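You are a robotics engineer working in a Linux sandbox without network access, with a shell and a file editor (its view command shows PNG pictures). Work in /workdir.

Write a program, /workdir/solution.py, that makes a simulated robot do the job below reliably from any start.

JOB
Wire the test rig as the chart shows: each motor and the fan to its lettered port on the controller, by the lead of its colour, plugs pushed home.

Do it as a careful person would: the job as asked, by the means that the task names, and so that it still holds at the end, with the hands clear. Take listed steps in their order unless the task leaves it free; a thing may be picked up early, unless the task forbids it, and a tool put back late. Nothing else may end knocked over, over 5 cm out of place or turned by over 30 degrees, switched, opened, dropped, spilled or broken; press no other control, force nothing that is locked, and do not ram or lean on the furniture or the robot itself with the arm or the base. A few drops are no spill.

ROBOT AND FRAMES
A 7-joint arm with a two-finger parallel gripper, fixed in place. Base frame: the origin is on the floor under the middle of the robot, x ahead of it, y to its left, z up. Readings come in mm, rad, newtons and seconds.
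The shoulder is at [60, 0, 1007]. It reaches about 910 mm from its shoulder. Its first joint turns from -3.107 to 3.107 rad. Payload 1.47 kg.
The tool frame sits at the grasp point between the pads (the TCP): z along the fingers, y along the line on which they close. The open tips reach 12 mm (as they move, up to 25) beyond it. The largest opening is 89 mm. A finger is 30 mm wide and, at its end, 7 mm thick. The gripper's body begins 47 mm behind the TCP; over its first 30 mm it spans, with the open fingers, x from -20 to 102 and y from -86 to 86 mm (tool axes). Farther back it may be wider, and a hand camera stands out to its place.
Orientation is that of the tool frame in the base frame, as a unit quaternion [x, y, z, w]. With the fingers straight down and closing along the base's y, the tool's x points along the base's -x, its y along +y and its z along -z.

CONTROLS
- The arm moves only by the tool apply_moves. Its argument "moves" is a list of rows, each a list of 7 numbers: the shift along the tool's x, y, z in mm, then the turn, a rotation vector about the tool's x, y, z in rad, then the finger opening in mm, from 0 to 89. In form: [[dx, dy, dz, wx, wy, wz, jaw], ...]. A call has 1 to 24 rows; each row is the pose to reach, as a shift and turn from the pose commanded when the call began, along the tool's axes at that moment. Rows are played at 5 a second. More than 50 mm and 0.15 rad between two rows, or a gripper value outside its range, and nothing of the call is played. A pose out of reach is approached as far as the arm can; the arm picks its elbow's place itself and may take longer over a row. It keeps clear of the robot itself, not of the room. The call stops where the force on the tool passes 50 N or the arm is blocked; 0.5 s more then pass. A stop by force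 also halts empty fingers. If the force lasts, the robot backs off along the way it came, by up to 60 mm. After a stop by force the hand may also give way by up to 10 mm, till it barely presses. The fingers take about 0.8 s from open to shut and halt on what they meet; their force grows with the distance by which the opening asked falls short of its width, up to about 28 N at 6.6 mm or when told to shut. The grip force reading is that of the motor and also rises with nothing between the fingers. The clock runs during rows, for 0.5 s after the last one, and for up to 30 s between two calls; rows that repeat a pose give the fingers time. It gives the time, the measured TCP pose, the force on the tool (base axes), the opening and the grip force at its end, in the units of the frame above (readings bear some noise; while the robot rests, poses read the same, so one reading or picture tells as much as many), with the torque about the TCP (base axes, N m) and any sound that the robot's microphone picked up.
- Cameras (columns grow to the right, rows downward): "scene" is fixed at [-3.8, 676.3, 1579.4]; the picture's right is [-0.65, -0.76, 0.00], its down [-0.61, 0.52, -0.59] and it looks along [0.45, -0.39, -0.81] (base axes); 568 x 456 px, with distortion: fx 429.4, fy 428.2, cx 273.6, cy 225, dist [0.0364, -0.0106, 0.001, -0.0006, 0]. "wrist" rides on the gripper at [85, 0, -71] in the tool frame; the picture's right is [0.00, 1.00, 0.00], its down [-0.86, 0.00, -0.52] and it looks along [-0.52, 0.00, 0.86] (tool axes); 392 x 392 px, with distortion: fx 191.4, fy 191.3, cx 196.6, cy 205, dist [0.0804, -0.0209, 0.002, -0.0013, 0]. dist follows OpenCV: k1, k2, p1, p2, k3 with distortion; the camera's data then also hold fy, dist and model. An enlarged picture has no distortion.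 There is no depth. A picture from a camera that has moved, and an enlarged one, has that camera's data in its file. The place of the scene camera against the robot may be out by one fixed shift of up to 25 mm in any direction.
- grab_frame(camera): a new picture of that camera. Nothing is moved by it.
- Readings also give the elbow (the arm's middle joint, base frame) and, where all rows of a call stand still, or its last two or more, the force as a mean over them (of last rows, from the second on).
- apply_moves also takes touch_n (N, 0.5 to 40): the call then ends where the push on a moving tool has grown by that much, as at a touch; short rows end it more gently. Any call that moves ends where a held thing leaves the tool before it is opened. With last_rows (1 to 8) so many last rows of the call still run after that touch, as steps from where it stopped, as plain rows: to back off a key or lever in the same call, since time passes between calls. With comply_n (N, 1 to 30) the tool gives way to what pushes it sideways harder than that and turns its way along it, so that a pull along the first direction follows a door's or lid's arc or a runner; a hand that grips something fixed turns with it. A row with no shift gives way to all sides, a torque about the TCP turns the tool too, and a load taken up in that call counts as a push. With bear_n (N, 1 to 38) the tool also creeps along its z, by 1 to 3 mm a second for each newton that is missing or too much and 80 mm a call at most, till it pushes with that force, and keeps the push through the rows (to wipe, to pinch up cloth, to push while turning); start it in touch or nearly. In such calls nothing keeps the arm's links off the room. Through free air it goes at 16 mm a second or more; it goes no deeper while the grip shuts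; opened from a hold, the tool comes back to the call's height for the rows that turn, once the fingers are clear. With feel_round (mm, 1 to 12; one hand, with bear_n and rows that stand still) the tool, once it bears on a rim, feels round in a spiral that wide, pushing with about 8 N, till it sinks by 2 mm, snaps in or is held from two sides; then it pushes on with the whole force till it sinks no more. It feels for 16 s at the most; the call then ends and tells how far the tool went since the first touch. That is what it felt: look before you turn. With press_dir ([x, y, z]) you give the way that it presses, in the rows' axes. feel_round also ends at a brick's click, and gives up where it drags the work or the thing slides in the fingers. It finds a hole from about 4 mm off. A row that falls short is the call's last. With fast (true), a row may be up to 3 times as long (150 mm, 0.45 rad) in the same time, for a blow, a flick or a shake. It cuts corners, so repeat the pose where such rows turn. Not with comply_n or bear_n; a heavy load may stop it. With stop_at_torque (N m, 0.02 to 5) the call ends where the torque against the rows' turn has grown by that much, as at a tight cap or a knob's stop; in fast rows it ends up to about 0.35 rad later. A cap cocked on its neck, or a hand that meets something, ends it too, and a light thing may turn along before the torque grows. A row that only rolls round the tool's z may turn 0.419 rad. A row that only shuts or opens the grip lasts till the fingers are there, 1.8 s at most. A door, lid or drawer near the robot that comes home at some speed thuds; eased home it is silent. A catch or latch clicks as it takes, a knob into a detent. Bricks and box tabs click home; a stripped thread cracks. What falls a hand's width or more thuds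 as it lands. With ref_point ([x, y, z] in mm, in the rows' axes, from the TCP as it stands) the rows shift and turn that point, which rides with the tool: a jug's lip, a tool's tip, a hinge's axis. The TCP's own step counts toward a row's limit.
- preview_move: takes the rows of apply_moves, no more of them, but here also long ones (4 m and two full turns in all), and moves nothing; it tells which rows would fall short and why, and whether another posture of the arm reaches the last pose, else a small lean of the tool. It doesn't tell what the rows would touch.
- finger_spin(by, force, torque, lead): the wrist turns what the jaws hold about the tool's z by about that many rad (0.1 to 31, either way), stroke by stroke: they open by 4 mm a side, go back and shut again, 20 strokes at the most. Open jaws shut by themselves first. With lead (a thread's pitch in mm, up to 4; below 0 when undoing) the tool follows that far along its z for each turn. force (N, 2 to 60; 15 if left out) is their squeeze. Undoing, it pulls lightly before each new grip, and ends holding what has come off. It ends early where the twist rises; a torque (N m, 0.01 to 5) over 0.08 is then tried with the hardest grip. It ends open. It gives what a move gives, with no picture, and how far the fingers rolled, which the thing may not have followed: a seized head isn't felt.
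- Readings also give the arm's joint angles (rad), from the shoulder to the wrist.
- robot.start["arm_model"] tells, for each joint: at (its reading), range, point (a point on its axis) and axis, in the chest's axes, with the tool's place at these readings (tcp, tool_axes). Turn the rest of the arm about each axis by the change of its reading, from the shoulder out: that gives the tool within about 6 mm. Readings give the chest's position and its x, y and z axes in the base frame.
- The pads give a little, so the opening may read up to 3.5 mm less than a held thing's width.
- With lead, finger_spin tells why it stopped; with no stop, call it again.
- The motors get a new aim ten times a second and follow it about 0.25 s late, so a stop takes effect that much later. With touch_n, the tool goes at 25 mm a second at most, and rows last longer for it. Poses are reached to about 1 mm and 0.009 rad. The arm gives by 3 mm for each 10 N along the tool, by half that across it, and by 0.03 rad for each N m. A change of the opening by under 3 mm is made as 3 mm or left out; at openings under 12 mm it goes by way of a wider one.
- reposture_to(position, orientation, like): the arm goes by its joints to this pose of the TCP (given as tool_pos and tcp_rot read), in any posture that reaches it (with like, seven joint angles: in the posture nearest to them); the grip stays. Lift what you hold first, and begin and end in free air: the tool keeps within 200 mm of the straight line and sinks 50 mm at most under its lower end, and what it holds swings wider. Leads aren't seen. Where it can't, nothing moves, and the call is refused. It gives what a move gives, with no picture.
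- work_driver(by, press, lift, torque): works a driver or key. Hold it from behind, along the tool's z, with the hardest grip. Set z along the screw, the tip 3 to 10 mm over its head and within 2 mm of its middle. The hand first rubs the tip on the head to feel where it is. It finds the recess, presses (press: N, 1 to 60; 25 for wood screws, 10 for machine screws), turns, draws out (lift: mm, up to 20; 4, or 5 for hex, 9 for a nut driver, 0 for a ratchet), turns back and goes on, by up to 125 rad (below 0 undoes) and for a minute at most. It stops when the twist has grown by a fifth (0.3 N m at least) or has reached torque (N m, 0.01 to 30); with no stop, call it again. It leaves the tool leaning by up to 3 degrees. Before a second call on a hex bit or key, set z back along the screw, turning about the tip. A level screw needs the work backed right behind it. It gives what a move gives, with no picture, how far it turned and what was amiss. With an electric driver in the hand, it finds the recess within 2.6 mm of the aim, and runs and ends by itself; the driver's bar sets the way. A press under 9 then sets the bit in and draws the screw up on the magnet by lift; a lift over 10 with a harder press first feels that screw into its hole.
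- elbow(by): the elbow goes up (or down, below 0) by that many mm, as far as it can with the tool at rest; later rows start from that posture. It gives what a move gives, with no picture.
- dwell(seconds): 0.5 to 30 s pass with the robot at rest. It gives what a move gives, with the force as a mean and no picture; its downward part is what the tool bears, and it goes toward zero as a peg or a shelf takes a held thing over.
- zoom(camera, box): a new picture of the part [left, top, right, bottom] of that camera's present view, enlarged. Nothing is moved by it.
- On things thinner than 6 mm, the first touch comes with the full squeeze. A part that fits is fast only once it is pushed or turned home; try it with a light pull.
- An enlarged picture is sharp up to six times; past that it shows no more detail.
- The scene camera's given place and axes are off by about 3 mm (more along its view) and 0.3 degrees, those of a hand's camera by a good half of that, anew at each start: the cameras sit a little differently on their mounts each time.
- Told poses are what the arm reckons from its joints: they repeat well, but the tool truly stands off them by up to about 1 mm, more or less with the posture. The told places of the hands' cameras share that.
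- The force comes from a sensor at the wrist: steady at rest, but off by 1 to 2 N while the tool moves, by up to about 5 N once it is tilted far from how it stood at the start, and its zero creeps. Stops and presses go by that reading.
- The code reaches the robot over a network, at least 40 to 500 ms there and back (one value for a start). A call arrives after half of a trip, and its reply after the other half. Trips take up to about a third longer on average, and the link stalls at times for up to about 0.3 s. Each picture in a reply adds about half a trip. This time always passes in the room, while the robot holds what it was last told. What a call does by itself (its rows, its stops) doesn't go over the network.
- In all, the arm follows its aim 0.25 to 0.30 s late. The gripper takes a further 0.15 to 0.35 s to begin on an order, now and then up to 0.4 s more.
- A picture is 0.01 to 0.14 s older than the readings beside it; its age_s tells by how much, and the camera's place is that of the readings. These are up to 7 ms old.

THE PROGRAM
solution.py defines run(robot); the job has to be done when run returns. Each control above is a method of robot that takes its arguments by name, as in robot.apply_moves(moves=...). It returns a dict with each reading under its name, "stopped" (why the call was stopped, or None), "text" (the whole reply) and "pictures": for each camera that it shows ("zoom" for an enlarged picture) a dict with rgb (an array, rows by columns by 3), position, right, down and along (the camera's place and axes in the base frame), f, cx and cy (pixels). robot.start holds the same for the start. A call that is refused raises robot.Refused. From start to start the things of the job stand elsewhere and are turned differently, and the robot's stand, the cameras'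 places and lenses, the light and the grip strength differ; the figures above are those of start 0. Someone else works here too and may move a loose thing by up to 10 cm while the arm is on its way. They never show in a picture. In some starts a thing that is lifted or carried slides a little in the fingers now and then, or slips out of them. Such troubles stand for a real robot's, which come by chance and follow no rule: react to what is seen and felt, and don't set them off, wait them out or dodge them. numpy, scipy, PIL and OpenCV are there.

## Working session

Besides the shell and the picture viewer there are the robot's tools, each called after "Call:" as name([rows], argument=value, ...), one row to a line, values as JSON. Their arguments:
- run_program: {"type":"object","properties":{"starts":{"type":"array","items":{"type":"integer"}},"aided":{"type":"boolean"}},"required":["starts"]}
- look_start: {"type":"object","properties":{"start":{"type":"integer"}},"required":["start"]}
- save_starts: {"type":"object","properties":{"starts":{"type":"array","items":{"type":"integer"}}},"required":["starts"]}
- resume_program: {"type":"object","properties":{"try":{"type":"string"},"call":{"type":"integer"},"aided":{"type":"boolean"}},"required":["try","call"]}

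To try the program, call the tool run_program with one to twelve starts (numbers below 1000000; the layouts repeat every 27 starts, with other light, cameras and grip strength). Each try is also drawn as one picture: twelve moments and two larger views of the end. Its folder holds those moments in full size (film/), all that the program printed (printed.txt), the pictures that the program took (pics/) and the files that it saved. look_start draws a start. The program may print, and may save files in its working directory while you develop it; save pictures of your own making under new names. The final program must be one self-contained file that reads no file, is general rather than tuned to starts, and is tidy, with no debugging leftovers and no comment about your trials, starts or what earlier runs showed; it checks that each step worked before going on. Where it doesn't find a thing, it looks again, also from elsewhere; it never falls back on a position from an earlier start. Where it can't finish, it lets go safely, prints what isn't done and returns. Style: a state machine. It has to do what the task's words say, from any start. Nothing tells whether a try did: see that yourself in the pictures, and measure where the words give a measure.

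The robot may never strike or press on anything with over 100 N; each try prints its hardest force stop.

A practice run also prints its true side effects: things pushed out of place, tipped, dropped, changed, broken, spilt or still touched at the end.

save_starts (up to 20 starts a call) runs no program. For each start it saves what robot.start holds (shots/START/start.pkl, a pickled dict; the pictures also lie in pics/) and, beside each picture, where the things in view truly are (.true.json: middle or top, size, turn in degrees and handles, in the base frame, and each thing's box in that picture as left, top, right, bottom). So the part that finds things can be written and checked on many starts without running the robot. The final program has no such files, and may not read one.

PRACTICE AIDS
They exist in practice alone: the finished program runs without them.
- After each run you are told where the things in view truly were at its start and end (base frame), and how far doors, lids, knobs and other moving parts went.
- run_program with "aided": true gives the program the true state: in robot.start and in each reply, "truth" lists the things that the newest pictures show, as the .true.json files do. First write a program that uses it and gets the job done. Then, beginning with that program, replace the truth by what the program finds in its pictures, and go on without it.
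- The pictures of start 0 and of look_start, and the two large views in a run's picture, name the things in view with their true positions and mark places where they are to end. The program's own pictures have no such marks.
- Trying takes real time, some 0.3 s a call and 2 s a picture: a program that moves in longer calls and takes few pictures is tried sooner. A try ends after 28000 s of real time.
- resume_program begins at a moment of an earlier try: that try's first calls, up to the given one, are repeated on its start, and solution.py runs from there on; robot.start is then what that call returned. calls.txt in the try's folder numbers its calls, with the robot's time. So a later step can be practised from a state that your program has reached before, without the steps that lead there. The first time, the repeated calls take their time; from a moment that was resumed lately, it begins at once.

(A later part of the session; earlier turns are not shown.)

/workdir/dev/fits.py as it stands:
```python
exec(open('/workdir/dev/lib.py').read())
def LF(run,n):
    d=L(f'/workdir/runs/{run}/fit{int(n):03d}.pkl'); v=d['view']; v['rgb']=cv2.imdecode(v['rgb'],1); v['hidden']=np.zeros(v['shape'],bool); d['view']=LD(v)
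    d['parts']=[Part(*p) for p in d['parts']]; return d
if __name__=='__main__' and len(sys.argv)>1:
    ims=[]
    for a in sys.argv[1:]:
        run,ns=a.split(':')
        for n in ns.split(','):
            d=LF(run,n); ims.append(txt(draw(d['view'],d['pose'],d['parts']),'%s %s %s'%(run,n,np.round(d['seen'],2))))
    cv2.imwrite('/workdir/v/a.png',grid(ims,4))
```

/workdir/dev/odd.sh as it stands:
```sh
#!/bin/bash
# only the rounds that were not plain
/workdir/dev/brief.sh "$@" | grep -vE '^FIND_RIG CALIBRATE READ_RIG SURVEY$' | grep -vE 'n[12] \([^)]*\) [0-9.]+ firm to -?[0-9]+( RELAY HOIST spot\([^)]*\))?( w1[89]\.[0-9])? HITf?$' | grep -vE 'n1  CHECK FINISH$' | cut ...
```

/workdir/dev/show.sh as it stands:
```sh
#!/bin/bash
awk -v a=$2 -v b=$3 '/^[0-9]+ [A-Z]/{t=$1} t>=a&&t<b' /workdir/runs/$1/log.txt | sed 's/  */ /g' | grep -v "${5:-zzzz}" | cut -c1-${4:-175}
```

Call:
run_program(starts=[88,91,99,95,96,97,100,101,102,103,105,106])

```text
start 88: the program ran to its end; ended at 682 s after 456 calls; force stops 0; side effects: none; picture: runs/047_start88/film.png
truly, at the start (base frame, mm): red lead middle [475.0, -91.0, 742.0]; red plug middle [487.0, 165.0, 746.0], turned -3.0 degrees; red plug middle [463.0, -347.0, 746.0], turned 177.0 degrees; green lead middle [402.0, 9.0, 743.0]; green plug middle [395.0, 188.0, 746.0], turned 2.0 degrees; green plug middle [409.0, -170.0, 746.0], turned -178.0 degrees; blue lead middle [388.0, -334.0, 743.0]; blue plug middle [354.0, -158.0, 746.0], turned 11.0 degrees; blue plug middle [423.0, -510.0, 746.0], turned -169.0 degrees; yellow lead middle [625.0, -198.0, 743.0]; yellow plug middle [627.0, 58.0, 746.0], turned 0.0 degrees; yellow plug middle [623.0, -455.0, 746.0], turned 180.0 degrees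; white lead middle [693.0, -171.0, 742.0]; white plug middle [703.0, 111.0, 746.0], turned -2.0 degrees; white plug middle [682.0, -453.0, 746.0], turned 178.0 degrees; wiring chart middle [836.0, -297.0, 873.0], turned -96.0 degrees
truly, at the end (base frame, mm): red lead middle [419.0, -84.0, 755.0]; red plug middle [508.0, 90.0, 780.0], turned -90.0 degrees; red plug middle [508.0, -225.0, 780.0], turned -90.0 degrees; green lead middle [418.0, -51.0, 763.0]; green plug middle [508.0, 5.0, 780.0], turned -90.0 degrees; green plug middle [508.0, -105.0, 780.0], turned -89.0 degrees; blue lead middle [422.0, -300.0, 761.0]; blue plug middle [508.0, -265.0, 780.0], turned -91.0 degrees; blue plug middle [508.0, -375.0, 781.0], turned -90.0 degrees; yellow lead middle [404.0, -298.0, 755.0]; yellow plug middle [508.0, -145.0, 780.0], turned -90.0 degrees; yellow plug middle [508.0, -460.0, 781.0], turned -90.0 degrees; white lead middle [403.0, -355.0, 754.0]; white plug middle [508.0, -185.0, 781.0], turned -90.0 degrees; white plug middle [508.0, -550.0, 781.0], turned -90.0 degrees

start 91: the program ran to its end; ended at 781 s after 532 calls; force stops 0; side effects: none; picture: runs/047_start91/film.png
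truly, at the start (base frame, mm): red lead middle [564.0, -81.0, 742.0]; red plug middle [567.0, 174.0, 746.0], turned 2.0 degrees; red plug middle [567.0, -337.0, 746.0], turned 180.0 degrees; green lead middle [550.0, 139.0, 744.0]; green plug middle [494.0, 309.0, 746.0], turned 15.0 degrees; green plug middle [606.0, -30.0, 746.0], turned -164.0 degrees; blue lead middle [524.0, -341.0, 743.0]; blue plug middle [508.0, -163.0, 746.0], turned 5.0 degrees; blue plug middle [541.0, -519.0, 746.0], turned -175.0 degrees; yellow lead middle [738.0, -38.0, 743.0]; yellow plug middle [756.0, 218.0, 746.0], turned -4.0 degrees; yellow plug middle [720.0, -294.0, 746.0], turned 176.0 degrees; white lead middle [777.0, -164.0, 742.0]; white plug middle [777.0, 118.0, 746.0], turned 0.0 degrees; white plug middle [776.0, -446.0, 746.0], turned 180.0 degrees
truly, at the end (base frame, mm): red lead middle [522.0, 6.0, 753.0]; red plug middle [608.0, 190.0, 780.0], turned -89.0 degrees; red plug middle [608.0, -125.0, 781.0], turned -90.0 degrees; green lead middle [514.0, 49.0, 765.0]; green plug middle [608.0, -5.0, 780.0], turned -89.0 degrees; green plug middle [608.0, 105.0, 781.0], turned -90.0 degrees; blue lead middle [519.0, -206.0, 760.0]; blue plug middle [608.0, -165.0, 780.0], turned -91.0 degrees; blue plug middle [608.0, -275.0, 780.0], turned -90.0 degrees; yellow lead middle [503.0, -207.0, 754.0]; yellow plug middle [608.0, -45.0, 780.0], turned -89.0 degrees; yellow plug middle [608.0, -360.0, 780.0], turned -90.0 degrees; white lead middle [502.0, -253.0, 756.0]; white plug middle [608.0, -85.0, 780.0], turned -89.0 degrees; white plug middle [608.0, -450.0, 781.0], turned -90.0 degrees

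start 99: the program ran to its end; ended at 920 s after 501 calls; force stops 0; side effects: none; picture: runs/047_start99/film.png
truly, at the start (base frame, mm): red lead middle [544.0, -95.0, 742.0]; red plug middle [546.0, 162.0, 746.0], turned 0.0 degrees; red plug middle [542.0, -351.0, 746.0], turned 180.0 degrees; green lead middle [480.0, 99.0, 743.0]; green plug middle [490.0, 278.0, 746.0], turned -3.0 degrees; green plug middle [469.0, -80.0, 746.0], turned 177.0 degrees; blue lead middle [501.0, -323.0, 743.0]; blue plug middle [499.0, -144.0, 746.0], turned 1.0 degrees; blue plug middle [503.0, -502.0, 746.0], turned -179.0 degrees; yellow lead middle [754.0, -211.0, 743.0]; yellow plug middle [725.0, 43.0, 746.0], turned 7.0 degrees; yellow plug middle [783.0, -466.0, 746.0], turned -173.0 degrees; white lead middle [797.0, -97.0, 742.0]; white plug middle [768.0, 184.0, 746.0], turned 6.0 degrees; white plug middle [825.0, -377.0, 746.0], turned -174.0 degrees
truly, at the end (base frame, mm): red lead middle [504.0, -10.0, 755.0]; red plug middle [608.0, -175.0, 780.0], turned -90.0 degrees; red plug middle [608.0, 140.0, 780.0], turned -90.0 degrees; green lead middle [518.0, -2.0, 763.0]; green plug middle [608.0, 55.0, 780.0], turned -90.0 degrees; green plug middle [608.0, -55.0, 780.0], turned -89.0 degrees; blue lead middle [515.0, -274.0, 762.0]; blue plug middle [608.0, -215.0, 780.0], turned -91.0 degrees; blue plug middle [608.0, -325.0, 780.0], turned -89.0 degrees; yellow lead middle [502.0, -257.0, 755.0]; yellow plug middle [608.0, -95.0, 780.0], turned -89.0 degrees; yellow plug middle [608.0, -410.0, 780.0], turned -90.0 degrees; white lead middle [504.0, -301.0, 757.0]; white plug middle [608.0, -135.0, 780.0], turned -90.0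 degrees; white plug middle [609.0, -500.0, 780.0], turned -90.0 degrees

start 95: the program ran to its end; ended at 663 s after 464 calls; force stops 0; side effects: none; picture: runs/047_start95/film.png
truly, at the start (base frame, mm): red lead middle [474.0, 10.0, 742.0]; red plug middle [480.0, 266.0, 746.0], turned -1.0 degrees; red plug middle [469.0, -247.0, 746.0], turned 179.0 degrees; green lead middle [447.0, 168.0, 743.0]; green plug middle [486.0, 343.0, 746.0], turned -13.0 degrees; green plug middle [407.0, -7.0, 746.0], turned 167.0 degrees; blue lead middle [442.0, -197.0, 743.0]; blue plug middle [453.0, -19.0, 746.0], turned -3.0 degrees; blue plug middle [432.0, -376.0, 746.0], turned 177.0 degrees; yellow lead middle [705.0, 10.0, 743.0]; yellow plug middle [748.0, 262.0, 746.0], turned -9.0 degrees; yellow plug middle [671.0, -243.0, 746.0], turned 174.0 degrees; white lead middle [702.0, -14.0, 742.0]; white plug middle [665.0, 265.0, 746.0], turned 9.0 degrees; white plug middle [737.0, -294.0, 746.0], turned -177.0 degrees; folded green t-shirt middle [572.0, 590.0, 771.0], turned -89.0 degrees
truly, at the end (base frame, mm): red lead middle [453.0, 86.0, 752.0]; red plug middle [558.0, 240.0, 780.0], turned -90.0 degrees; red plug middle [558.0, -75.0, 780.0], turned -90.0 degrees; green lead middle [467.0, 99.0, 763.0]; green plug middle [558.0, 155.0, 780.0], turned -90.0 degrees; green plug middle [558.0, 45.0, 780.0], turned -90.0 degrees; blue lead middle [465.0, -174.0, 762.0]; blue plug middle [558.0, -115.0, 780.0], turned -91.0 degrees; blue plug middle [558.0, -225.0, 780.0], turned -89.0 degrees; yellow lead middle [450.0, -153.0, 757.0]; yellow plug middle [558.0, 5.0, 780.0], turned -90.0 degrees; yellow plug middle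 [558.0, -310.0, 780.0], turned -90.0 degrees; white lead middle [444.0, -224.0, 757.0]; white plug middle [559.0, -400.0, 780.0], turned -90.0 degrees; white plug middle [558.0, -35.0, 780.0], turned -90.0 degrees

start 96: the program ran to its end; ended at 623 s after 439 calls; force stops 0; side effects: none; picture: runs/047_start96/film.png
truly, at the start (base frame, mm): red lead middle [342.0, 261.0, 743.0]; red plug middle [161.0, 443.0, 746.0], turned 44.0 degrees; red plug middle [531.0, 88.0, 746.0], turned -128.0 degrees; green lead middle [182.0, 384.0, 743.0]; green plug middle [65.0, 520.0, 746.0], turned 41.0 degrees; green plug middle [298.0, 248.0, 746.0], turned -139.0 degrees; blue lead middle [562.0, 47.0, 743.0]; blue plug middle [402.0, 126.0, 746.0], turned 64.0 degrees; blue plug middle [723.0, -33.0, 746.0], turned -116.0 degrees; yellow lead middle [553.0, 413.0, 743.0]; yellow plug middle [395.0, 615.0, 746.0], turned 42.0 degrees; yellow plug middle [700.0, 203.0, 746.0], turned -146.0 degrees; white lead middle [554.0, 469.0, 742.0]; white plug middle [366.0, 679.0, 746.0], turned 42.0 degrees; white plug middle [742.0, 258.0, 746.0], turned -138.0 degrees
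truly, at the end (base frame, mm): red lead middle [271.0, 302.0, 754.0]; red plug middle [225.0, 493.0, 780.0], turned -44.0 degrees; red plug middle [448.0, 271.0, 780.0], turned -45.0 degrees; green lead middle [261.0, 330.0, 763.0]; green plug middle [285.0, 433.0, 780.0], turned -45.0 degrees; green plug middle [363.0, 355.0, 780.0], turned -45.0 degrees; blue lead middle [437.0, 167.0, 762.0]; blue plug middle [476.0, 243.0, 780.0], turned -45.0 degrees; blue plug middle [554.0, 165.0, 780.0], turned -45.0 degrees; yellow lead middle [433.0, 136.0, 755.0]; yellow plug middle [614.0, 105.0, 780.0], turned -45.0 degrees; yellow plug middle [391.0, 327.0, 780.0], turned -45.0 degrees; white lead middle [467.0, 92.0, 755.0]; white plug middle [678.0, 41.0, 780.0], turned -45.0 degrees; white plug middle [420.0, 299.0, 780.0], turned -45.0 degrees

start 97: the program ran to its end; ended at 773 s after 461 calls; force stops 0; side effects: none; picture: runs/047_start97/film.png
truly, at the start (base frame, mm): red lead middle [430.0, -90.0, 742.0]; red plug middle [453.0, 165.0, 746.0], turned -5.0 degrees; red plug middle [406.0, -345.0, 746.0], turned 175.0 degrees; green lead middle [410.0, 73.0, 743.0]; green plug middle [413.0, 252.0, 746.0], turned -1.0 degrees; green plug middle [406.0, -106.0, 746.0], turned 179.0 degrees; blue lead middle [322.0, -349.0, 743.0]; blue plug middle [343.0, -171.0, 746.0], turned -7.0 degrees; blue plug middle [301.0, -526.0, 746.0], turned 173.0 degrees; yellow lead middle [580.0, -182.0, 743.0]; yellow plug middle [597.0, 73.0, 746.0], turned -4.0 degrees; yellow plug middle [563.0, -438.0, 746.0], turned 176.0 degrees; white lead middle [657.0, -251.0, 742.0]; white plug middle [639.0, 31.0, 746.0], turned 4.0 degrees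; white plug middle [675.0, -532.0, 746.0], turned -176.0 degrees
truly, at the end (base frame, mm): red lead middle [366.0, -89.0, 754.0]; red plug middle [458.0, 90.0, 780.0], turned -89.0 degrees; red plug middle [458.0, -225.0, 780.0], turned -90.0 degrees; green lead middle [368.0, -50.0, 762.0]; green plug middle [458.0, 5.0, 780.0], turned -90.0 degrees; green plug middle [458.0, -105.0, 780.0], turned -90.0 degrees; blue lead middle [370.0, -302.0, 760.0]; blue plug middle [458.0, -264.0, 780.0], turned -92.0 degrees; blue plug middle [458.0, -374.0, 780.0], turned -92.0 degrees; yellow lead middle [353.0, -302.0, 754.0]; yellow plug middle [458.0, -145.0, 780.0], turned -90.0 degrees; yellow plug middle [458.0, -460.0, 780.0], turned -90.0 degrees; white lead middle [353.0, -352.0, 755.0]; white plug middle [458.0, -185.0, 781.0], turned -90.0 degrees; white plug middle [459.0, -550.0, 780.0], turned -90.0 degrees

start 100: the program ran to its end; ended at 799 s after 514 calls; force stops 0; side effects: none; picture: runs/047_start100/film.png
truly, at the start (base frame, mm): red lead middle [590.0, 38.0, 742.0]; red plug middle [623.0, 292.0, 746.0], turned -7.0 degrees; red plug middle [557.0, -217.0, 746.0], turned 173.0 degrees; green lead middle [478.0, 154.0, 743.0]; green plug middle [491.0, 332.0, 746.0], turned -4.0 degrees; green plug middle [464.0, -25.0, 746.0], turned 176.0 degrees; blue lead middle [508.0, -306.0, 743.0]; blue plug middle [474.0, -131.0, 746.0], turned 11.0 degrees; blue plug middle [544.0, -482.0, 746.0], turned -169.0 degrees; yellow lead middle [764.0, -138.0, 743.0]; yellow plug middle [720.0, 114.0, 746.0], turned 10.0 degrees; yellow plug middle [809.0, -391.0, 746.0], turned -170.0 degrees; white lead middle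 [765.0, 19.0, 742.0]; white plug middle [706.0, 294.0, 746.0], turned 12.0 degrees; white plug middle [824.0, -257.0, 746.0], turned -168.0 degrees
truly, at the end (base frame, mm): red lead middle [505.0, 43.0, 754.0]; red plug middle [608.0, 190.0, 781.0], turned -90.0 degrees; red plug middle [608.0, -125.0, 780.0], turned -90.0 degrees; green lead middle [517.0, 51.0, 763.0]; green plug middle [608.0, 106.0, 780.0], turned -92.0 degrees; green plug middle [608.0, -4.0, 780.0], turned -90.0 degrees; blue lead middle [519.0, -194.0, 780.0]; blue plug middle [608.0, -165.0, 780.0], turned -90.0 degrees; blue plug middle [607.0, -274.0, 780.0], turned -93.0 degrees; yellow lead middle [505.0, -194.0, 754.0]; yellow plug middle [608.0, -45.0, 780.0], turned -89.0 degrees; yellow plug middle [608.0, -360.0, 780.0], turned -90.0 degrees; white lead middle [504.0, -255.0, 754.0]; white plug middle [608.0, -85.0, 780.0], turned -90.0 degrees; white plug middle [609.0, -450.0, 780.0], turned -90.0 degrees

start 101: the program ran to its end; ended at 817 s after 520 calls; force stops 0; side effects: none; picture: runs/047_start101/film.png
truly, at the start (base frame, mm): red lead middle [397.0, 348.0, 743.0]; red plug middle [230.0, 543.0, 746.0], turned 41.0 degrees; red plug middle [556.0, 147.0, 746.0], turned -143.0 degrees; green lead middle [232.0, 456.0, 743.0]; green plug middle [130.0, 603.0, 746.0], turned 35.0 degrees; green plug middle [334.0, 309.0, 746.0], turned -145.0 degrees; blue lead middle [616.0, 104.0, 743.0]; blue plug middle [519.0, 255.0, 746.0], turned 31.0 degrees; blue plug middle [719.0, -42.0, 746.0], turned -144.0 degrees; yellow lead middle [580.0, 387.0, 743.0]; yellow plug middle [387.0, 556.0, 746.0], turned 49.0 degrees; yellow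 plug middle [773.0, 218.0, 746.0], turned -129.0 degrees; white lead middle [573.0, 500.0, 742.0]; white plug middle [412.0, 731.0, 746.0], turned 35.0 degrees; white plug middle [734.0, 268.0, 746.0], turned -144.0 degrees
truly, at the end (base frame, mm): red lead middle [353.0, 302.0, 754.0]; red plug middle [296.0, 493.0, 780.0], turned -44.0 degrees; red plug middle [518.0, 271.0, 780.0], turned -45.0 degrees; green lead middle [331.0, 330.0, 763.0]; green plug middle [355.0, 433.0, 780.0], turned -45.0 degrees; green plug middle [433.0, 356.0, 780.0], turned -45.0 degrees; blue lead middle [514.0, 156.0, 761.0]; blue plug middle [624.0, 165.0, 780.0], turned -46.0 degrees; blue plug middle [546.0, 243.0, 780.0], turned -46.0 degrees; yellow lead middle [501.0, 138.0, 755.0]; yellow plug middle [462.0, 327.0, 780.0], turned -44.0 degrees; yellow plug middle [684.0, 104.0, 780.0], turned -45.0 degrees; white lead middle [540.0, 91.0, 754.0]; white plug middle [748.0, 41.0, 780.0], turned -45.0 degrees; white plug middle [490.0, 299.0, 780.0], turned -45.0 degrees

start 102: the program ran to its end; ended at 682 s after 448 calls; force stops 0; side effects: none; picture: runs/047_start102/film.png
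truly, at the start (base frame, mm): red lead middle [391.0, 253.0, 742.0]; red plug middle [218.0, 442.0, 746.0], turned 42.0 degrees; red plug middle [565.0, 64.0, 746.0], turned -138.0 degrees; green lead middle [163.0, 340.0, 743.0]; green plug middle [34.0, 464.0, 746.0], turned 46.0 degrees; green plug middle [292.0, 215.0, 746.0], turned -134.0 degrees; blue lead middle [578.0, 91.0, 743.0]; blue plug middle [460.0, 225.0, 746.0], turned 41.0 degrees; blue plug middle [697.0, -43.0, 746.0], turned -139.0 degrees; yellow lead middle [520.0, 446.0, 743.0]; yellow plug middle [304.0, 581.0, 746.0], turned 54.0 degrees; yellow plug middle [720.0, 292.0, 746.0], turned -139.0 degrees; white lead middle [519.0, 459.0, 742.0]; white plug middle [330.0, 668.0, 746.0], turned 41.0 degrees; white plug middle [698.0, 242.0, 746.0], turned -139.0 degrees
truly, at the end (base frame, mm): red lead middle [288.0, 302.0, 753.0]; red plug middle [225.0, 493.0, 780.0], turned -45.0 degrees; red plug middle [448.0, 270.0, 780.0], turned -44.0 degrees; green lead middle [261.0, 330.0, 764.0]; green plug middle [285.0, 433.0, 781.0], turned -45.0 degrees; green plug middle [363.0, 356.0, 780.0], turned -45.0 degrees; blue lead middle [445.0, 152.0, 761.0]; blue plug middle [554.0, 165.0, 780.0], turned -45.0 degrees; blue plug middle [476.0, 243.0, 780.0], turned -46.0 degrees; yellow lead middle [434.0, 136.0, 755.0]; yellow plug middle [614.0, 105.0, 780.0], turned -45.0 degrees; yellow plug middle [391.0, 327.0, 780.0], turned -45.0 degrees; white lead middle [467.0, 92.0, 755.0]; white plug middle [678.0, 41.0, 780.0], turned -45.0 degrees; white plug middle [419.0, 299.0, 780.0], turned -45.0 degrees

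start 103: the program ran to its end; ended at 637 s after 454 calls; force stops 0; side effects: none; picture: runs/047_start103/film.png
truly, at the start (base frame, mm): red lead middle [382.0, 319.0, 742.0]; red plug middle [224.0, 522.0, 746.0], turned 38.0 degrees; red plug middle [539.0, 117.0, 746.0], turned -142.0 degrees; green lead middle [217.0, 453.0, 743.0]; green plug middle [146.0, 618.0, 746.0], turned 23.0 degrees; green plug middle [288.0, 289.0, 746.0], turned -157.0 degrees; blue lead middle [636.0, 81.0, 743.0]; blue plug middle [511.0, 209.0, 746.0], turned 45.0 degrees; blue plug middle [762.0, -46.0, 746.0], turned -135.0 degrees; yellow lead middle [575.0, 395.0, 743.0]; yellow plug middle [380.0, 561.0, 746.0], turned 50.0 degrees; yellow plug middle [771.0, 229.0, 746.0], turned -130.0 degrees; white lead middle [553.0, 466.0, 742.0]; white plug middle [328.0, 636.0, 746.0], turned 53.0 degrees; white plug middle [777.0, 295.0, 746.0], turned -127.0 degrees
truly, at the end (base frame, mm): red lead middle [296.0, 342.0, 754.0]; red plug middle [260.0, 529.0, 780.0], turned -45.0 degrees; red plug middle [483.0, 306.0, 780.0], turned -45.0 degrees; green lead middle [296.0, 365.0, 764.0]; green plug middle [320.0, 469.0, 780.0], turned -45.0 degrees; green plug middle [398.0, 391.0, 780.0], turned -45.0 degrees; blue lead middle [488.0, 170.0, 762.0]; blue plug middle [511.0, 278.0, 780.0], turned -45.0 degrees; blue plug middle [589.0, 200.0, 780.0], turned -45.0 degrees; yellow lead middle [465.0, 174.0, 756.0]; yellow plug middle [649.0, 140.0, 780.0], turned -45.0 degrees; yellow plug middle [426.0, 363.0, 780.0], turned -45.0 degrees; white lead middle [497.0, 142.0, 759.0]; white plug middle [455.0, 335.0, 780.0], turned -45.0 degrees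; white plug middle [713.0, 77.0, 780.0], turned -45.0 degrees

start 105: the program ran to its end; ended at 712 s after 418 calls; force stops 0; side effects: none; picture: runs/047_start105/film.png
truly, at the start (base frame, mm): red lead middle [471.0, 243.0, 742.0]; red plug middle [271.0, 403.0, 746.0], turned 51.0 degrees; red plug middle [672.0, 83.0, 746.0], turned -129.0 degrees; green lead middle [316.0, 399.0, 743.0]; green plug middle [182.0, 518.0, 746.0], turned 48.0 degrees; green plug middle [448.0, 279.0, 746.0], turned -132.0 degrees; blue lead middle [491.0, 128.0, 743.0]; blue plug middle [341.0, 226.0, 746.0], turned 57.0 degrees; blue plug middle [641.0, 31.0, 746.0], turned -123.0 degrees; yellow lead middle [586.0, 375.0, 743.0]; yellow plug middle [408.0, 559.0, 746.0], turned 44.0 degrees; yellow plug middle [765.0, 191.0, 746.0], turned -136.0 degrees; white lead middle [526.0, 497.0, 742.0]; white plug middle [316.0, 685.0, 746.0], turned 48.0 degrees; white plug middle [736.0, 309.0, 746.0], turned -132.0 degrees
truly, at the end (base frame, mm): red lead middle [356.0, 301.0, 754.0]; red plug middle [518.0, 271.0, 780.0], turned -45.0 degrees; green lead middle [330.0, 328.0, 763.0]; blue lead middle [511.0, 155.0, 761.0]; blue plug middle [546.0, 243.0, 780.0], turned -47.0 degrees; blue plug middle [624.0, 164.0, 780.0], turned -45.0 degrees; yellow lead middle [495.0, 146.0, 754.0]; yellow plug middle [684.0, 105.0, 780.0], turned -45.0 degrees; white lead middle [535.0, 106.0, 755.0]; white plug middle [748.0, 41.0, 781.0], turned -45.0 degrees

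start 106: the program ran to its end; ended at 659 s after 463 calls; force stops 0; side effects: none; picture: runs/047_start106/film.png
truly, at the start (base frame, mm): red lead middle [493.0, -62.0, 743.0]; red plug middle [475.0, 194.0, 746.0], turned 2.0 degrees; red plug middle [519.0, -317.0, 750.0], turned -172.0 degrees; green lead middle [529.0, 237.0, 744.0]; green plug middle [596.0, 403.0, 746.0], turned -20.0 degrees; green plug middle [449.0, 77.0, 747.0], turned 151.0 degrees; blue lead middle [525.0, -333.0, 743.0]; blue plug middle [468.0, -164.0, 746.0], turned 18.0 degrees; blue plug middle [579.0, -504.0, 746.0], turned -162.0 degrees; yellow lead middle [768.0, 3.0, 743.0]; yellow plug middle [800.0, 258.0, 746.0], turned -7.0 degrees; yellow plug middle [736.0, -251.0, 746.0], turned 173.0 degrees; white lead middle [827.0, -37.0, 742.0]; white plug middle [872.0, 241.0, 746.0], turned -9.0 degrees; white plug middle [782.0, -315.0, 746.0], turned 171.0 degrees
truly, at the end (base frame, mm): red lead middle [504.0, 72.0, 755.0]; red plug middle [608.0, 240.0, 780.0], turned -89.0 degrees; red plug middle [608.0, -75.0, 780.0], turned -90.0 degrees; green lead middle [518.0, 100.0, 762.0]; green plug middle [608.0, 155.0, 780.0], turned -91.0 degrees; green plug middle [608.0, 45.0, 780.0], turned -90.0 degrees; blue lead middle [528.0, -137.0, 765.0]; blue plug middle [608.0, -115.0, 780.0], turned -91.0 degrees; blue plug middle [608.0, -225.0, 780.0], turned -91.0 degrees; yellow lead middle [502.0, -159.0, 755.0]; yellow plug middle [608.0, -310.0, 780.0], turned -90.0 degrees; yellow plug middle [608.0, 5.0, 780.0], turned -90.0 degrees; white lead middle [495.0, -212.0, 755.0]; white plug middle [608.0, -400.0, 780.0], turned -90.0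 degrees; white plug middle [608.0, -35.0, 780.0], turned -90.0 degrees
```

```bash
cd /workdir; W=300 dev/odd.sh 047_start{88,91,99,95,96,97,100,101,102,103,105,106}; cat runs/047_start*/printed.txt
```

```text
== 047_start88
276 06 red n1 (-302 -46 h174) 2.3 firm to -275 w11.9 <302.6 stopped in row 2: the held thing left the tool; the commanded pose is now > <'stopped in row 2: the held thing left the tool; the commanded pose is now the m> RECOVER LET_GO
306 07 red n1 (-314 -54 h180) 4.0 firm to -275 w11.9 PUT_DOWN
621 12 white n1 (380 -108 h36) 0.0 firm to 365 [fit066 held 0.79] HITf
== 047_start91
66 01 green n2 (-392 -126 h-162) 0.0 firm to -189 RELAY HOIST [fit004 held 0.63] spot(-320 -100) [fit005 held 0.73] PUT_DOWN
156 02 green n2 (-32 -96 h12) 2.3 firm to -79 HIT [fit011 seat 0.75]
491 09 yellow n1 (364 -122 h18) 0.0 firm to 274 w12.0 PUT_DOWN
524 10 yellow n1 (410 -100 h6) 4.0 firm to 274 w12.0 PUT_DOWN
554 11 yellow n1 (374 -122 h18) 4.0 firm to 274 [fit060 held 0.58] <'the plug does not show between the fingers')> RECOVER PUT_DOWN
584 12 yellow n1 (418 -90 h-0) 4.0 firm to 274 HIT [fit066 seat 0.78]
624 13 white n2 (-200 158 h180) 1.5 firm to 0 RELAY [fit070 held 0.78] HOIST spot(430 -100) HIT
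760 15 white n1  CHECK [fit082 seat 0.73] FINISH
== 047_start99
394 06 red n1 (-392 -98 h168) 1.9 firm to -274 w12.0 PUT_DOWN
594 09 yellow n1 (366 -124 h12) 0.0 firm to 275 w12.0 PUT_DOWN
636 10 yellow n1 (408 -96 h6) 4.0 firm to 275 w12.0 PUT_DOWN
== 047_start95
418 08 yellow n1 (370 -114 h18) 0.0 firm to 275 w12.0 PUT_DOWN
599 11 white n1 (466 20 h-0) 0.0 firm to 365 UNHOOK HIT
644 12 white n1  CHECK [fit069 seat 0.78] FINISH
== 047_start96
69 01 green n2 (-52 -134 h-6) 0.0 firm to -80 HIT [fit005 seat 0.79]
602 11 white n1  CHECK [fit064 seat 0.79] FINISH
== 047_start97
87 01 green n2 (-80 -64 h0) 5.7 firm to -79 PUT_DOWN
118 02 green n2 (-126 -102 h-18) 0.0 firm to -79 HIT [fit009 seat 0.77]
375 07 red n1 (138 -62 h-6) 0.0 firm to 40 HIT [fit039 seat 0.79]
== 047_start100
369 07 yellow n2 (-198 100 h-162) 9.4 firm to -40 RELAY HOIST spot(360 -100) PUT_DOWN
471 08 yellow n2 (-52 -78 h180) 0.4 firm to -40 MISS aim 0.5  err [  0.3 -11.7   1.4] F [-0. -3.  0.] [(8, 6.7), (10, 5.0), (13, 4.0), (16, 3.5), (20, 3.2), (22, 1.4), (3, 11.7), 't10'] HIT
732 12 white n1  CHECK UNPLUG <762.7 ['heard: pop']> HIT
== 047_start101
68 01 green n2 (-120 -116 h-12) 0.0 firm to -80 HIT [fit005 seat 0.74]
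470 08 yellow n1 (370 -118 h18) 0.0 firm to 275 w12.0 [fit047 held 0.79] PUT_DOWN
505 09 yellow n1 (418 -98 h-0) 4.0 firm to 275 w12.0 PUT_DOWN
576 11 white n2 (194 140 h-6) 0.8 firm to 365 RELAY HOIST spot(430 -100) MISS aim 0.5  err [  2.  -15.5  -0.4] F [-1. -0. -0.] [(7, 7.3), (7, 5.7), (10, 4.6), (13, 3.9), (16, 2.8), (18, 1.9), (23, 1.4), (0, 15.5), 't11'] HIT
706 12 white n1 (462 24 h-0) 8.7 weak to 365 [fit070 held 0.74] UNHOOK PUT_DOWN
== 047_start102
69 01 green n2 (-32 -160 h0) 0.6 firm to -79 HIT [fit005 seat 0.73]
141 03 blue n2 (440 -56 h-6) 0.0 firm to 190 RELAY HOIST spot(330 -120) HIT [fit018 seat 0.79]
242 04 blue n1 (344 -122 h18) 1.6 firm to 190 HIT [fit024 seat 0.76]
473 08 yellow n1 (370 -90 h36) 0.3 firm to 275 HIT [fit049 seat 0.78]
625 10 white n1 (410 -86 h42) 0.0 firm to 365 HITf [fit062 seat 0.75]
662 11 white n1  CHECK [fit065 seat 0.73] [fit069 seat 0.79] [fit071 seat 0.75] FINISH
== 047_start103
64 01 green n2 (-88 -162 h-24) 0.2 firm to -79 HIT [fit005 seat 0.76]
408 08 yellow n1 (380 -98 h24) 0.0 firm to 274 w12.2 PUT_DOWN
== 047_start105
== 047_start106
411 08 yellow n1 (378 -104 h24) 0.0 firm to 275 HIT [fit048 seat 0.79]
449 09 white n2 (278 162 h-12) 10.6 weak to 365 RELAY w18.8 HOIST spot(430 -100) PUT_DOWN
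561 10 white n2 (442 -128 h36) 0.0 firm to 365 HIT [fit059 seat 0.79]
```

```bash
cd /workdir; dev/show.sh 047_start100 725 810 220; dev/show.sh 047_start91 66 160 200;  python3 dev/fits.py 047_start91:4,5,60,82
```

```text
727 RELEASE white
 fit067 seat 0.88 (365.1 -12.3 40.6 h90 u-0 r-0) moved [2.2 0.1 0.5] intool [91.6 0.4 94.8] pitch 22.3 roll 0.1
732 CHOOSE white
 plan12 white ['(394.0 -106.0 6.0 h30 u0 r0)']
732 CHECK white
 fit068 seat 1.00 (-275.0 -11.8 40.4 h90 u-0 r-0) moved [ 2.6 -0. 0.7] intool [90.1 -0.3 95.2] pitch 22.1 roll -0.2
 fit069 seat 0.92 (-190.6 -12.0 40.5 h88 u-0 r-0) moved [2.6 0.6 0.6] intool [92.4 -1.2 96.1] pitch 22.1 roll 0.8
 fit070 seat 0.90 (-80.1 -12.3 40.4 h90 u-0 r0) moved [ 2.4 -0.1 0.5] intool [90.6 0.4 95.4] pitch 22.1 roll 0.0
 fit071 seat 0.95 (-39.6 -12.2 40.6 h91 u-0 r0) moved [ 2.2 -0.4 0.7] intool [90.9 1.7 95.5] pitch 22.1 roll -0.3
 fit072 seat 0.95 (-0.0 -12.0 40.8 h90 u-0 r0) moved [2.3 0.2 0.7] intool [91.6 -0.3 95.1] pitch 21.8 roll 0.0
 fit073 seat 0.86 (40.0 -12.0 40.5 h90 u-0 r0) moved [2.5 0.2 0.7] intool [91.5 -0.1 96.1] pitch 22.1 roll -0.1
 fit074 seat 1.00 (77.7 -14.6 39.8 h82 u-0 r-0) moved [-0.1 2.2 -0.1] intool [88.6 -1.7 95.1] pitch 22.1 roll 3.2
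748 UNPLUG blue
 fit075 seat 1.00 (77.6 -14.4 39.8 h82 u-0 r-1) moved [-0. 2.4 -0.1] intool [88.1 -1.4 95.9] pitch 22.0 roll 3.3
 width 17.9 tool (77.6 -25.3 59.3 h90 u6 r180)
 !! 762.7 None ['heard: pop']
 fit076 held 0.94 (78.5 -55.1 70.3 h88 u-2 r2) moved [-0.7 0. 0.3] intool [ 8.2 -0.1 20.1] pitch 8.0 roll -1.5
764 INSERT blue
 fit077 held 1.00 (80.1 -52.1 69.8 h91 u-0 r-1) moved [-0.1 -0.3 -0.1] intool [ 8.1 0.1 20.2] pitch 8.2 roll -0.2
 PUSH HIT True blue socket [79.9 0.1 39.9] aim 0.5 err [-0.1 0.5 0.2] F [ -1. -13. 2.] [(7, 6.4), (9, 5.1), (13, 4.1), (16, 3.6), (13, -0.5), 't7']
772 RELEASE blue
 fit078 seat 0.90 (80.1 -12.1 40.4 h90 u-0 r-0) moved [ 2.3 -0.1 0.6] intool [91.2 0.7 95.2] pitch 21.9 roll -0.2
778 CHOOSE blue
 plan13 blue ['(356.0 -88.0 6.0 h18 u0 r0)']
778 CHECK blue
 fit079 seat 1.00 (-275.1 -11.7 40.5 h90 u-0 r-0) moved [2.7 0.1 0.8] intool [92.6 0. 95.4] pitch 22.0 roll 0.2
 fit080 seat 0.94 (-190.7 -12.1 40.5 h88 u-0 r-0) moved [2.6 0.7 0.6] intool [91.6 -1.2 96.3] pitch 22.0 roll 1.1
 fit081 seat 0.90 (-80.4 -12.5 40.4 h90 u-0 r0) moved [2.2 0.2 0.5] intool [91. 0.6 96.2] pitch 22.2 roll -0.2
 fit082 seat 0.95 (-39.7 -12.1 40.6 h91 u-0 r0) moved [ 2.3 -0.3 0.7] intool [90.9 0.5 95.8] pitch 21.9 roll -0.3
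 fit083 seat 0.99 (0.0 -12.0 40.8 h90 u-0 r0) moved [2.4 0.1 0.7] intool [92.2 0.3 95.4] pitch 21.9 roll -0.1
 fit084 seat 0.87 (40.0 -11.8 40.5 h90 u-0 r0) moved [2.7 0.2 0.8] intool [91.3 -0.6 95.1] pitch 22.2 roll -0.4
 fit085 seat 0.90 (79.8 -11.9 40.5 h90 u-0 r-0) moved [2.5 0.1 0.7] intool [92. -0.2 96. ] pitch 22.0 roll 0.2
 fit086 seat 1.00 (189.0 -12.4 40.4 h87 u-0 r-0) moved [2.1 1. 0.5] intool [91.7 -0.9 94.9] pitch 21.9 roll 1.5
 fit087 seat 0.97 (275.0 -11.7 40.5 h90 u-0 r0) moved [2.8 0.1 0.6] intool [90.8 0.8 96.4] pitch 22.2 roll -0.1
 fit088 seat 0.88 (365.2 -12.2 40.6 h90 u-0 r-0) moved [ 2.3 -0. 0.6] intool [91.5 0.4 95.1] pitch 21.8 roll 0.2
797 FINISH white
66 CHOOSE 
 plan01 green ['(-392.0 -126.0 6.0 h-162 u0 r0)', '(-54.0 -14.0 6.0 h12 u0 r0)'] take (-392.0 -126.0 6.0 h-162 u0 r0) cost 0.0 firm to -189 RELAY
66 PICK green
 fit000 look 0.97 (-394.0 -125.4 4.3 h-165 u0 r1) moved [ 1.8 -1.2 -1.7] intool [ 6.4 1.1 111.8] pitch 3.5 roll -0.4
 fit001 look 0.99 (-394.1 -125.5 4.5 h-165 u0 r1) moved [0.1 0. 0.2] intool [ 6.8 -0.5 57.4] pitch 4.1 roll -0.8
 fit002 look 1.00 (-394.2 -125.4 4.8 h-165 u0 r-0) moved [ 0.1 -0.1 0.3] intool [ 8.6 -0.3 21.6] pitch 3.9 roll 0.2
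 width 18.0 tool (-384.6 -122.5 25.7 h-165 u4 r-180)
 fit003 held 1.00 (-392.7 -124.7 65.5 h-165 u0 r-0) moved [-0. -0.3 0.1] intool [ 8.6 0.3 21.5] pitch 3.8 roll 0.3
85 HOIST green
93 LAY green
 fit004 held 0.63 (-278.2 -100.6 448.4 h-1 u-44 r-11) moved [-2.8 1.2 2.1] intool [ 5.9 -1. 19.2] pitch 44.3 roll 8.3
 spot (-320.0 -100.0 6.0 h-180 u0 r0)
140 PAY_OUT green
143 INSERT green
 fit005 held 0.73 (-80.0 -52.4 68.9 h90 u17 r0) moved [ 1. -0.1 -0.5] intool [ 9.6 0.3 22.1] pitch -12.8 roll 0.4
145 PUT_DOWN green
156 CHOOSE green
 plan02 green ['(-32.0 -96.0 6.0 h12 u0 r0)', '(-362.0 -58.0 6.0 h138 u0 r0)'] take (-32.0 -96.0 6.0 h12 u0 r0) cost 2.3 firm to -79 
```

View /workdir/v/a.png

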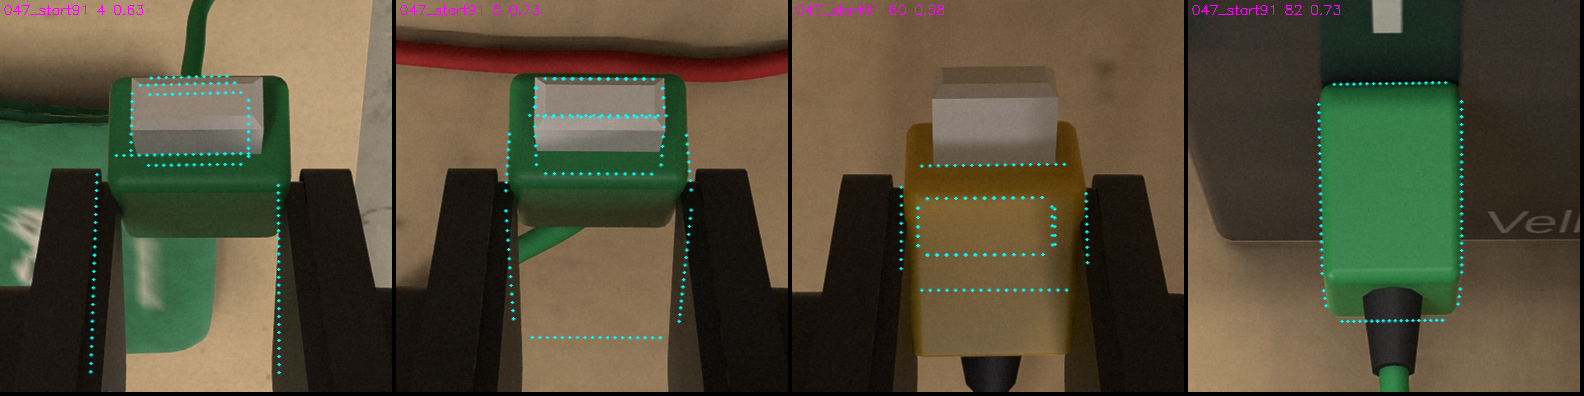

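View /workdir/runs/047_start100/film.png

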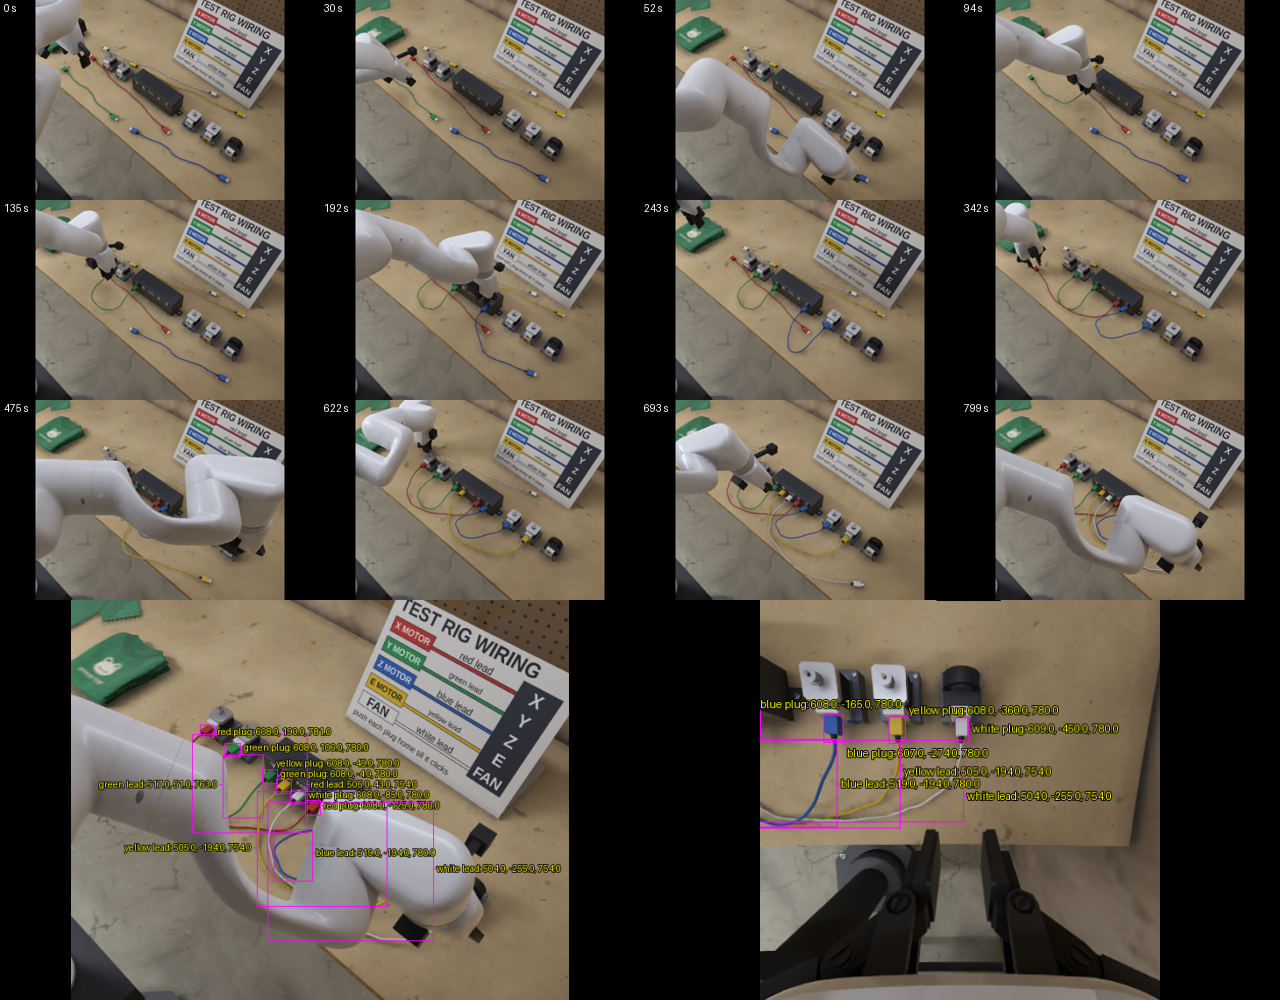

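```bash
cd /workdir; cat dev/fits.py; dev/show.sh 047_start91 554 590 200
```

```text
exec(open('/workdir/dev/lib.py').read())
def LF(run,n):
    d=L(f'/workdir/runs/{run}/fit{int(n):03d}.pkl'); v=d['view']; v['rgb']=cv2.imdecode(v['rgb'],1); v['hidden']=np.zeros(v['shape'],bool); d['view']=LD(v)
    d['parts']=[Part(*p) for p in d['parts']]; return d
if __name__=='__main__' and len(sys.argv)>1:
    ims=[]
    for a in sys.argv[1:]:
        run,ns=a.split(':')
        for n in ns.split(','):
            d=LF(run,n); ims.append(txt(draw(d['view'],d['pose'],d['parts']),'%s %s %s'%(run,n,np.round(d['seen'],2))))
    cv2.imwrite('/workdir/v/a.png',grid(ims,4))
554 CHOOSE yellow
 plan11 yellow ['(374.0 -122.0 6.0 h18 u0 r0)'] take (374.0 -122.0 6.0 h18 u0 r0) cost 4.0 firm to 274 
557 PICK yellow
 fit057 look 1.00 (374.6 -122.1 4.4 h23 u0 r-1) moved [ 0.5 -0.3 -1.6] intool [ 5.1 -1.1 113.9] pitch 4.1 roll 0.4
 fit058 look 1.00 (374.2 -122.0 4.1 h23 u0 r-0) moved [-0.3 0.3 -0.3] intool [ 7.4 0.7 58.1] pitch 4.1 roll 0.3
 fit059 look 1.00 (374.4 -121.6 4.3 h23 u0 r0) moved [0.3 0.2 0.2] intool [ 9. -0.9 21.5] pitch 3.8 roll 0.1
 width 18.0 tool (365.1 -126.6 25.1 h23 u4 r-180)
 fit060 held 0.58 (374.4 -122.6 64.5 h33 u54 r-8) moved [ 1. -1.1 -1.2] intool [10. 1.1 22.7] pitch -50.7 roll 4.3
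 SETBACK Setback('the plug does not show between the fingers') 
576 RECOVER yellow
576 PUT_DOWN yellow
584 CHOOSE yellow
 plan12 yellow ['(418.0 -90.0 6.0 h-0 u0 r0)'] take (418.0 -90.0 6.0 h-0 u0 r0) cost 4.0 firm to 274 
588 PICK yellow
 fit061 look 0.98 (416.5 -90.3 4.9 h3 u1 r-1) moved [-1.5 -0.3 -1.1] intool [ 2.2 -0.9 113.8] pitch 3.5 roll 0.4
 fit062 look 1.00 (416.7 -89.8 4.6 h3 u0 r-0) moved [ 0.2 0.5 -0.3] intool [ 8.1 -0.7 57.6] pitch 4.4 roll 0.0
 fit063 look 0.97 (416.7 -89.7 4.7 h3 u1 r-0) moved [0. 0.1 0.1] intool [ 8.6 -0.2 21.2] pitch 3.9 roll 0.5
 width 18.0 tool (406.4 -90.4 25.2 h2 u5 r-180)
 fit064 held 0.86 (414.7 -89.4 66.3 h3 u1 r0) moved [-0.2 -0.1 -0.2] intool [ 8.4 0.1 21.4] pitch 3.6 roll -0.1
```

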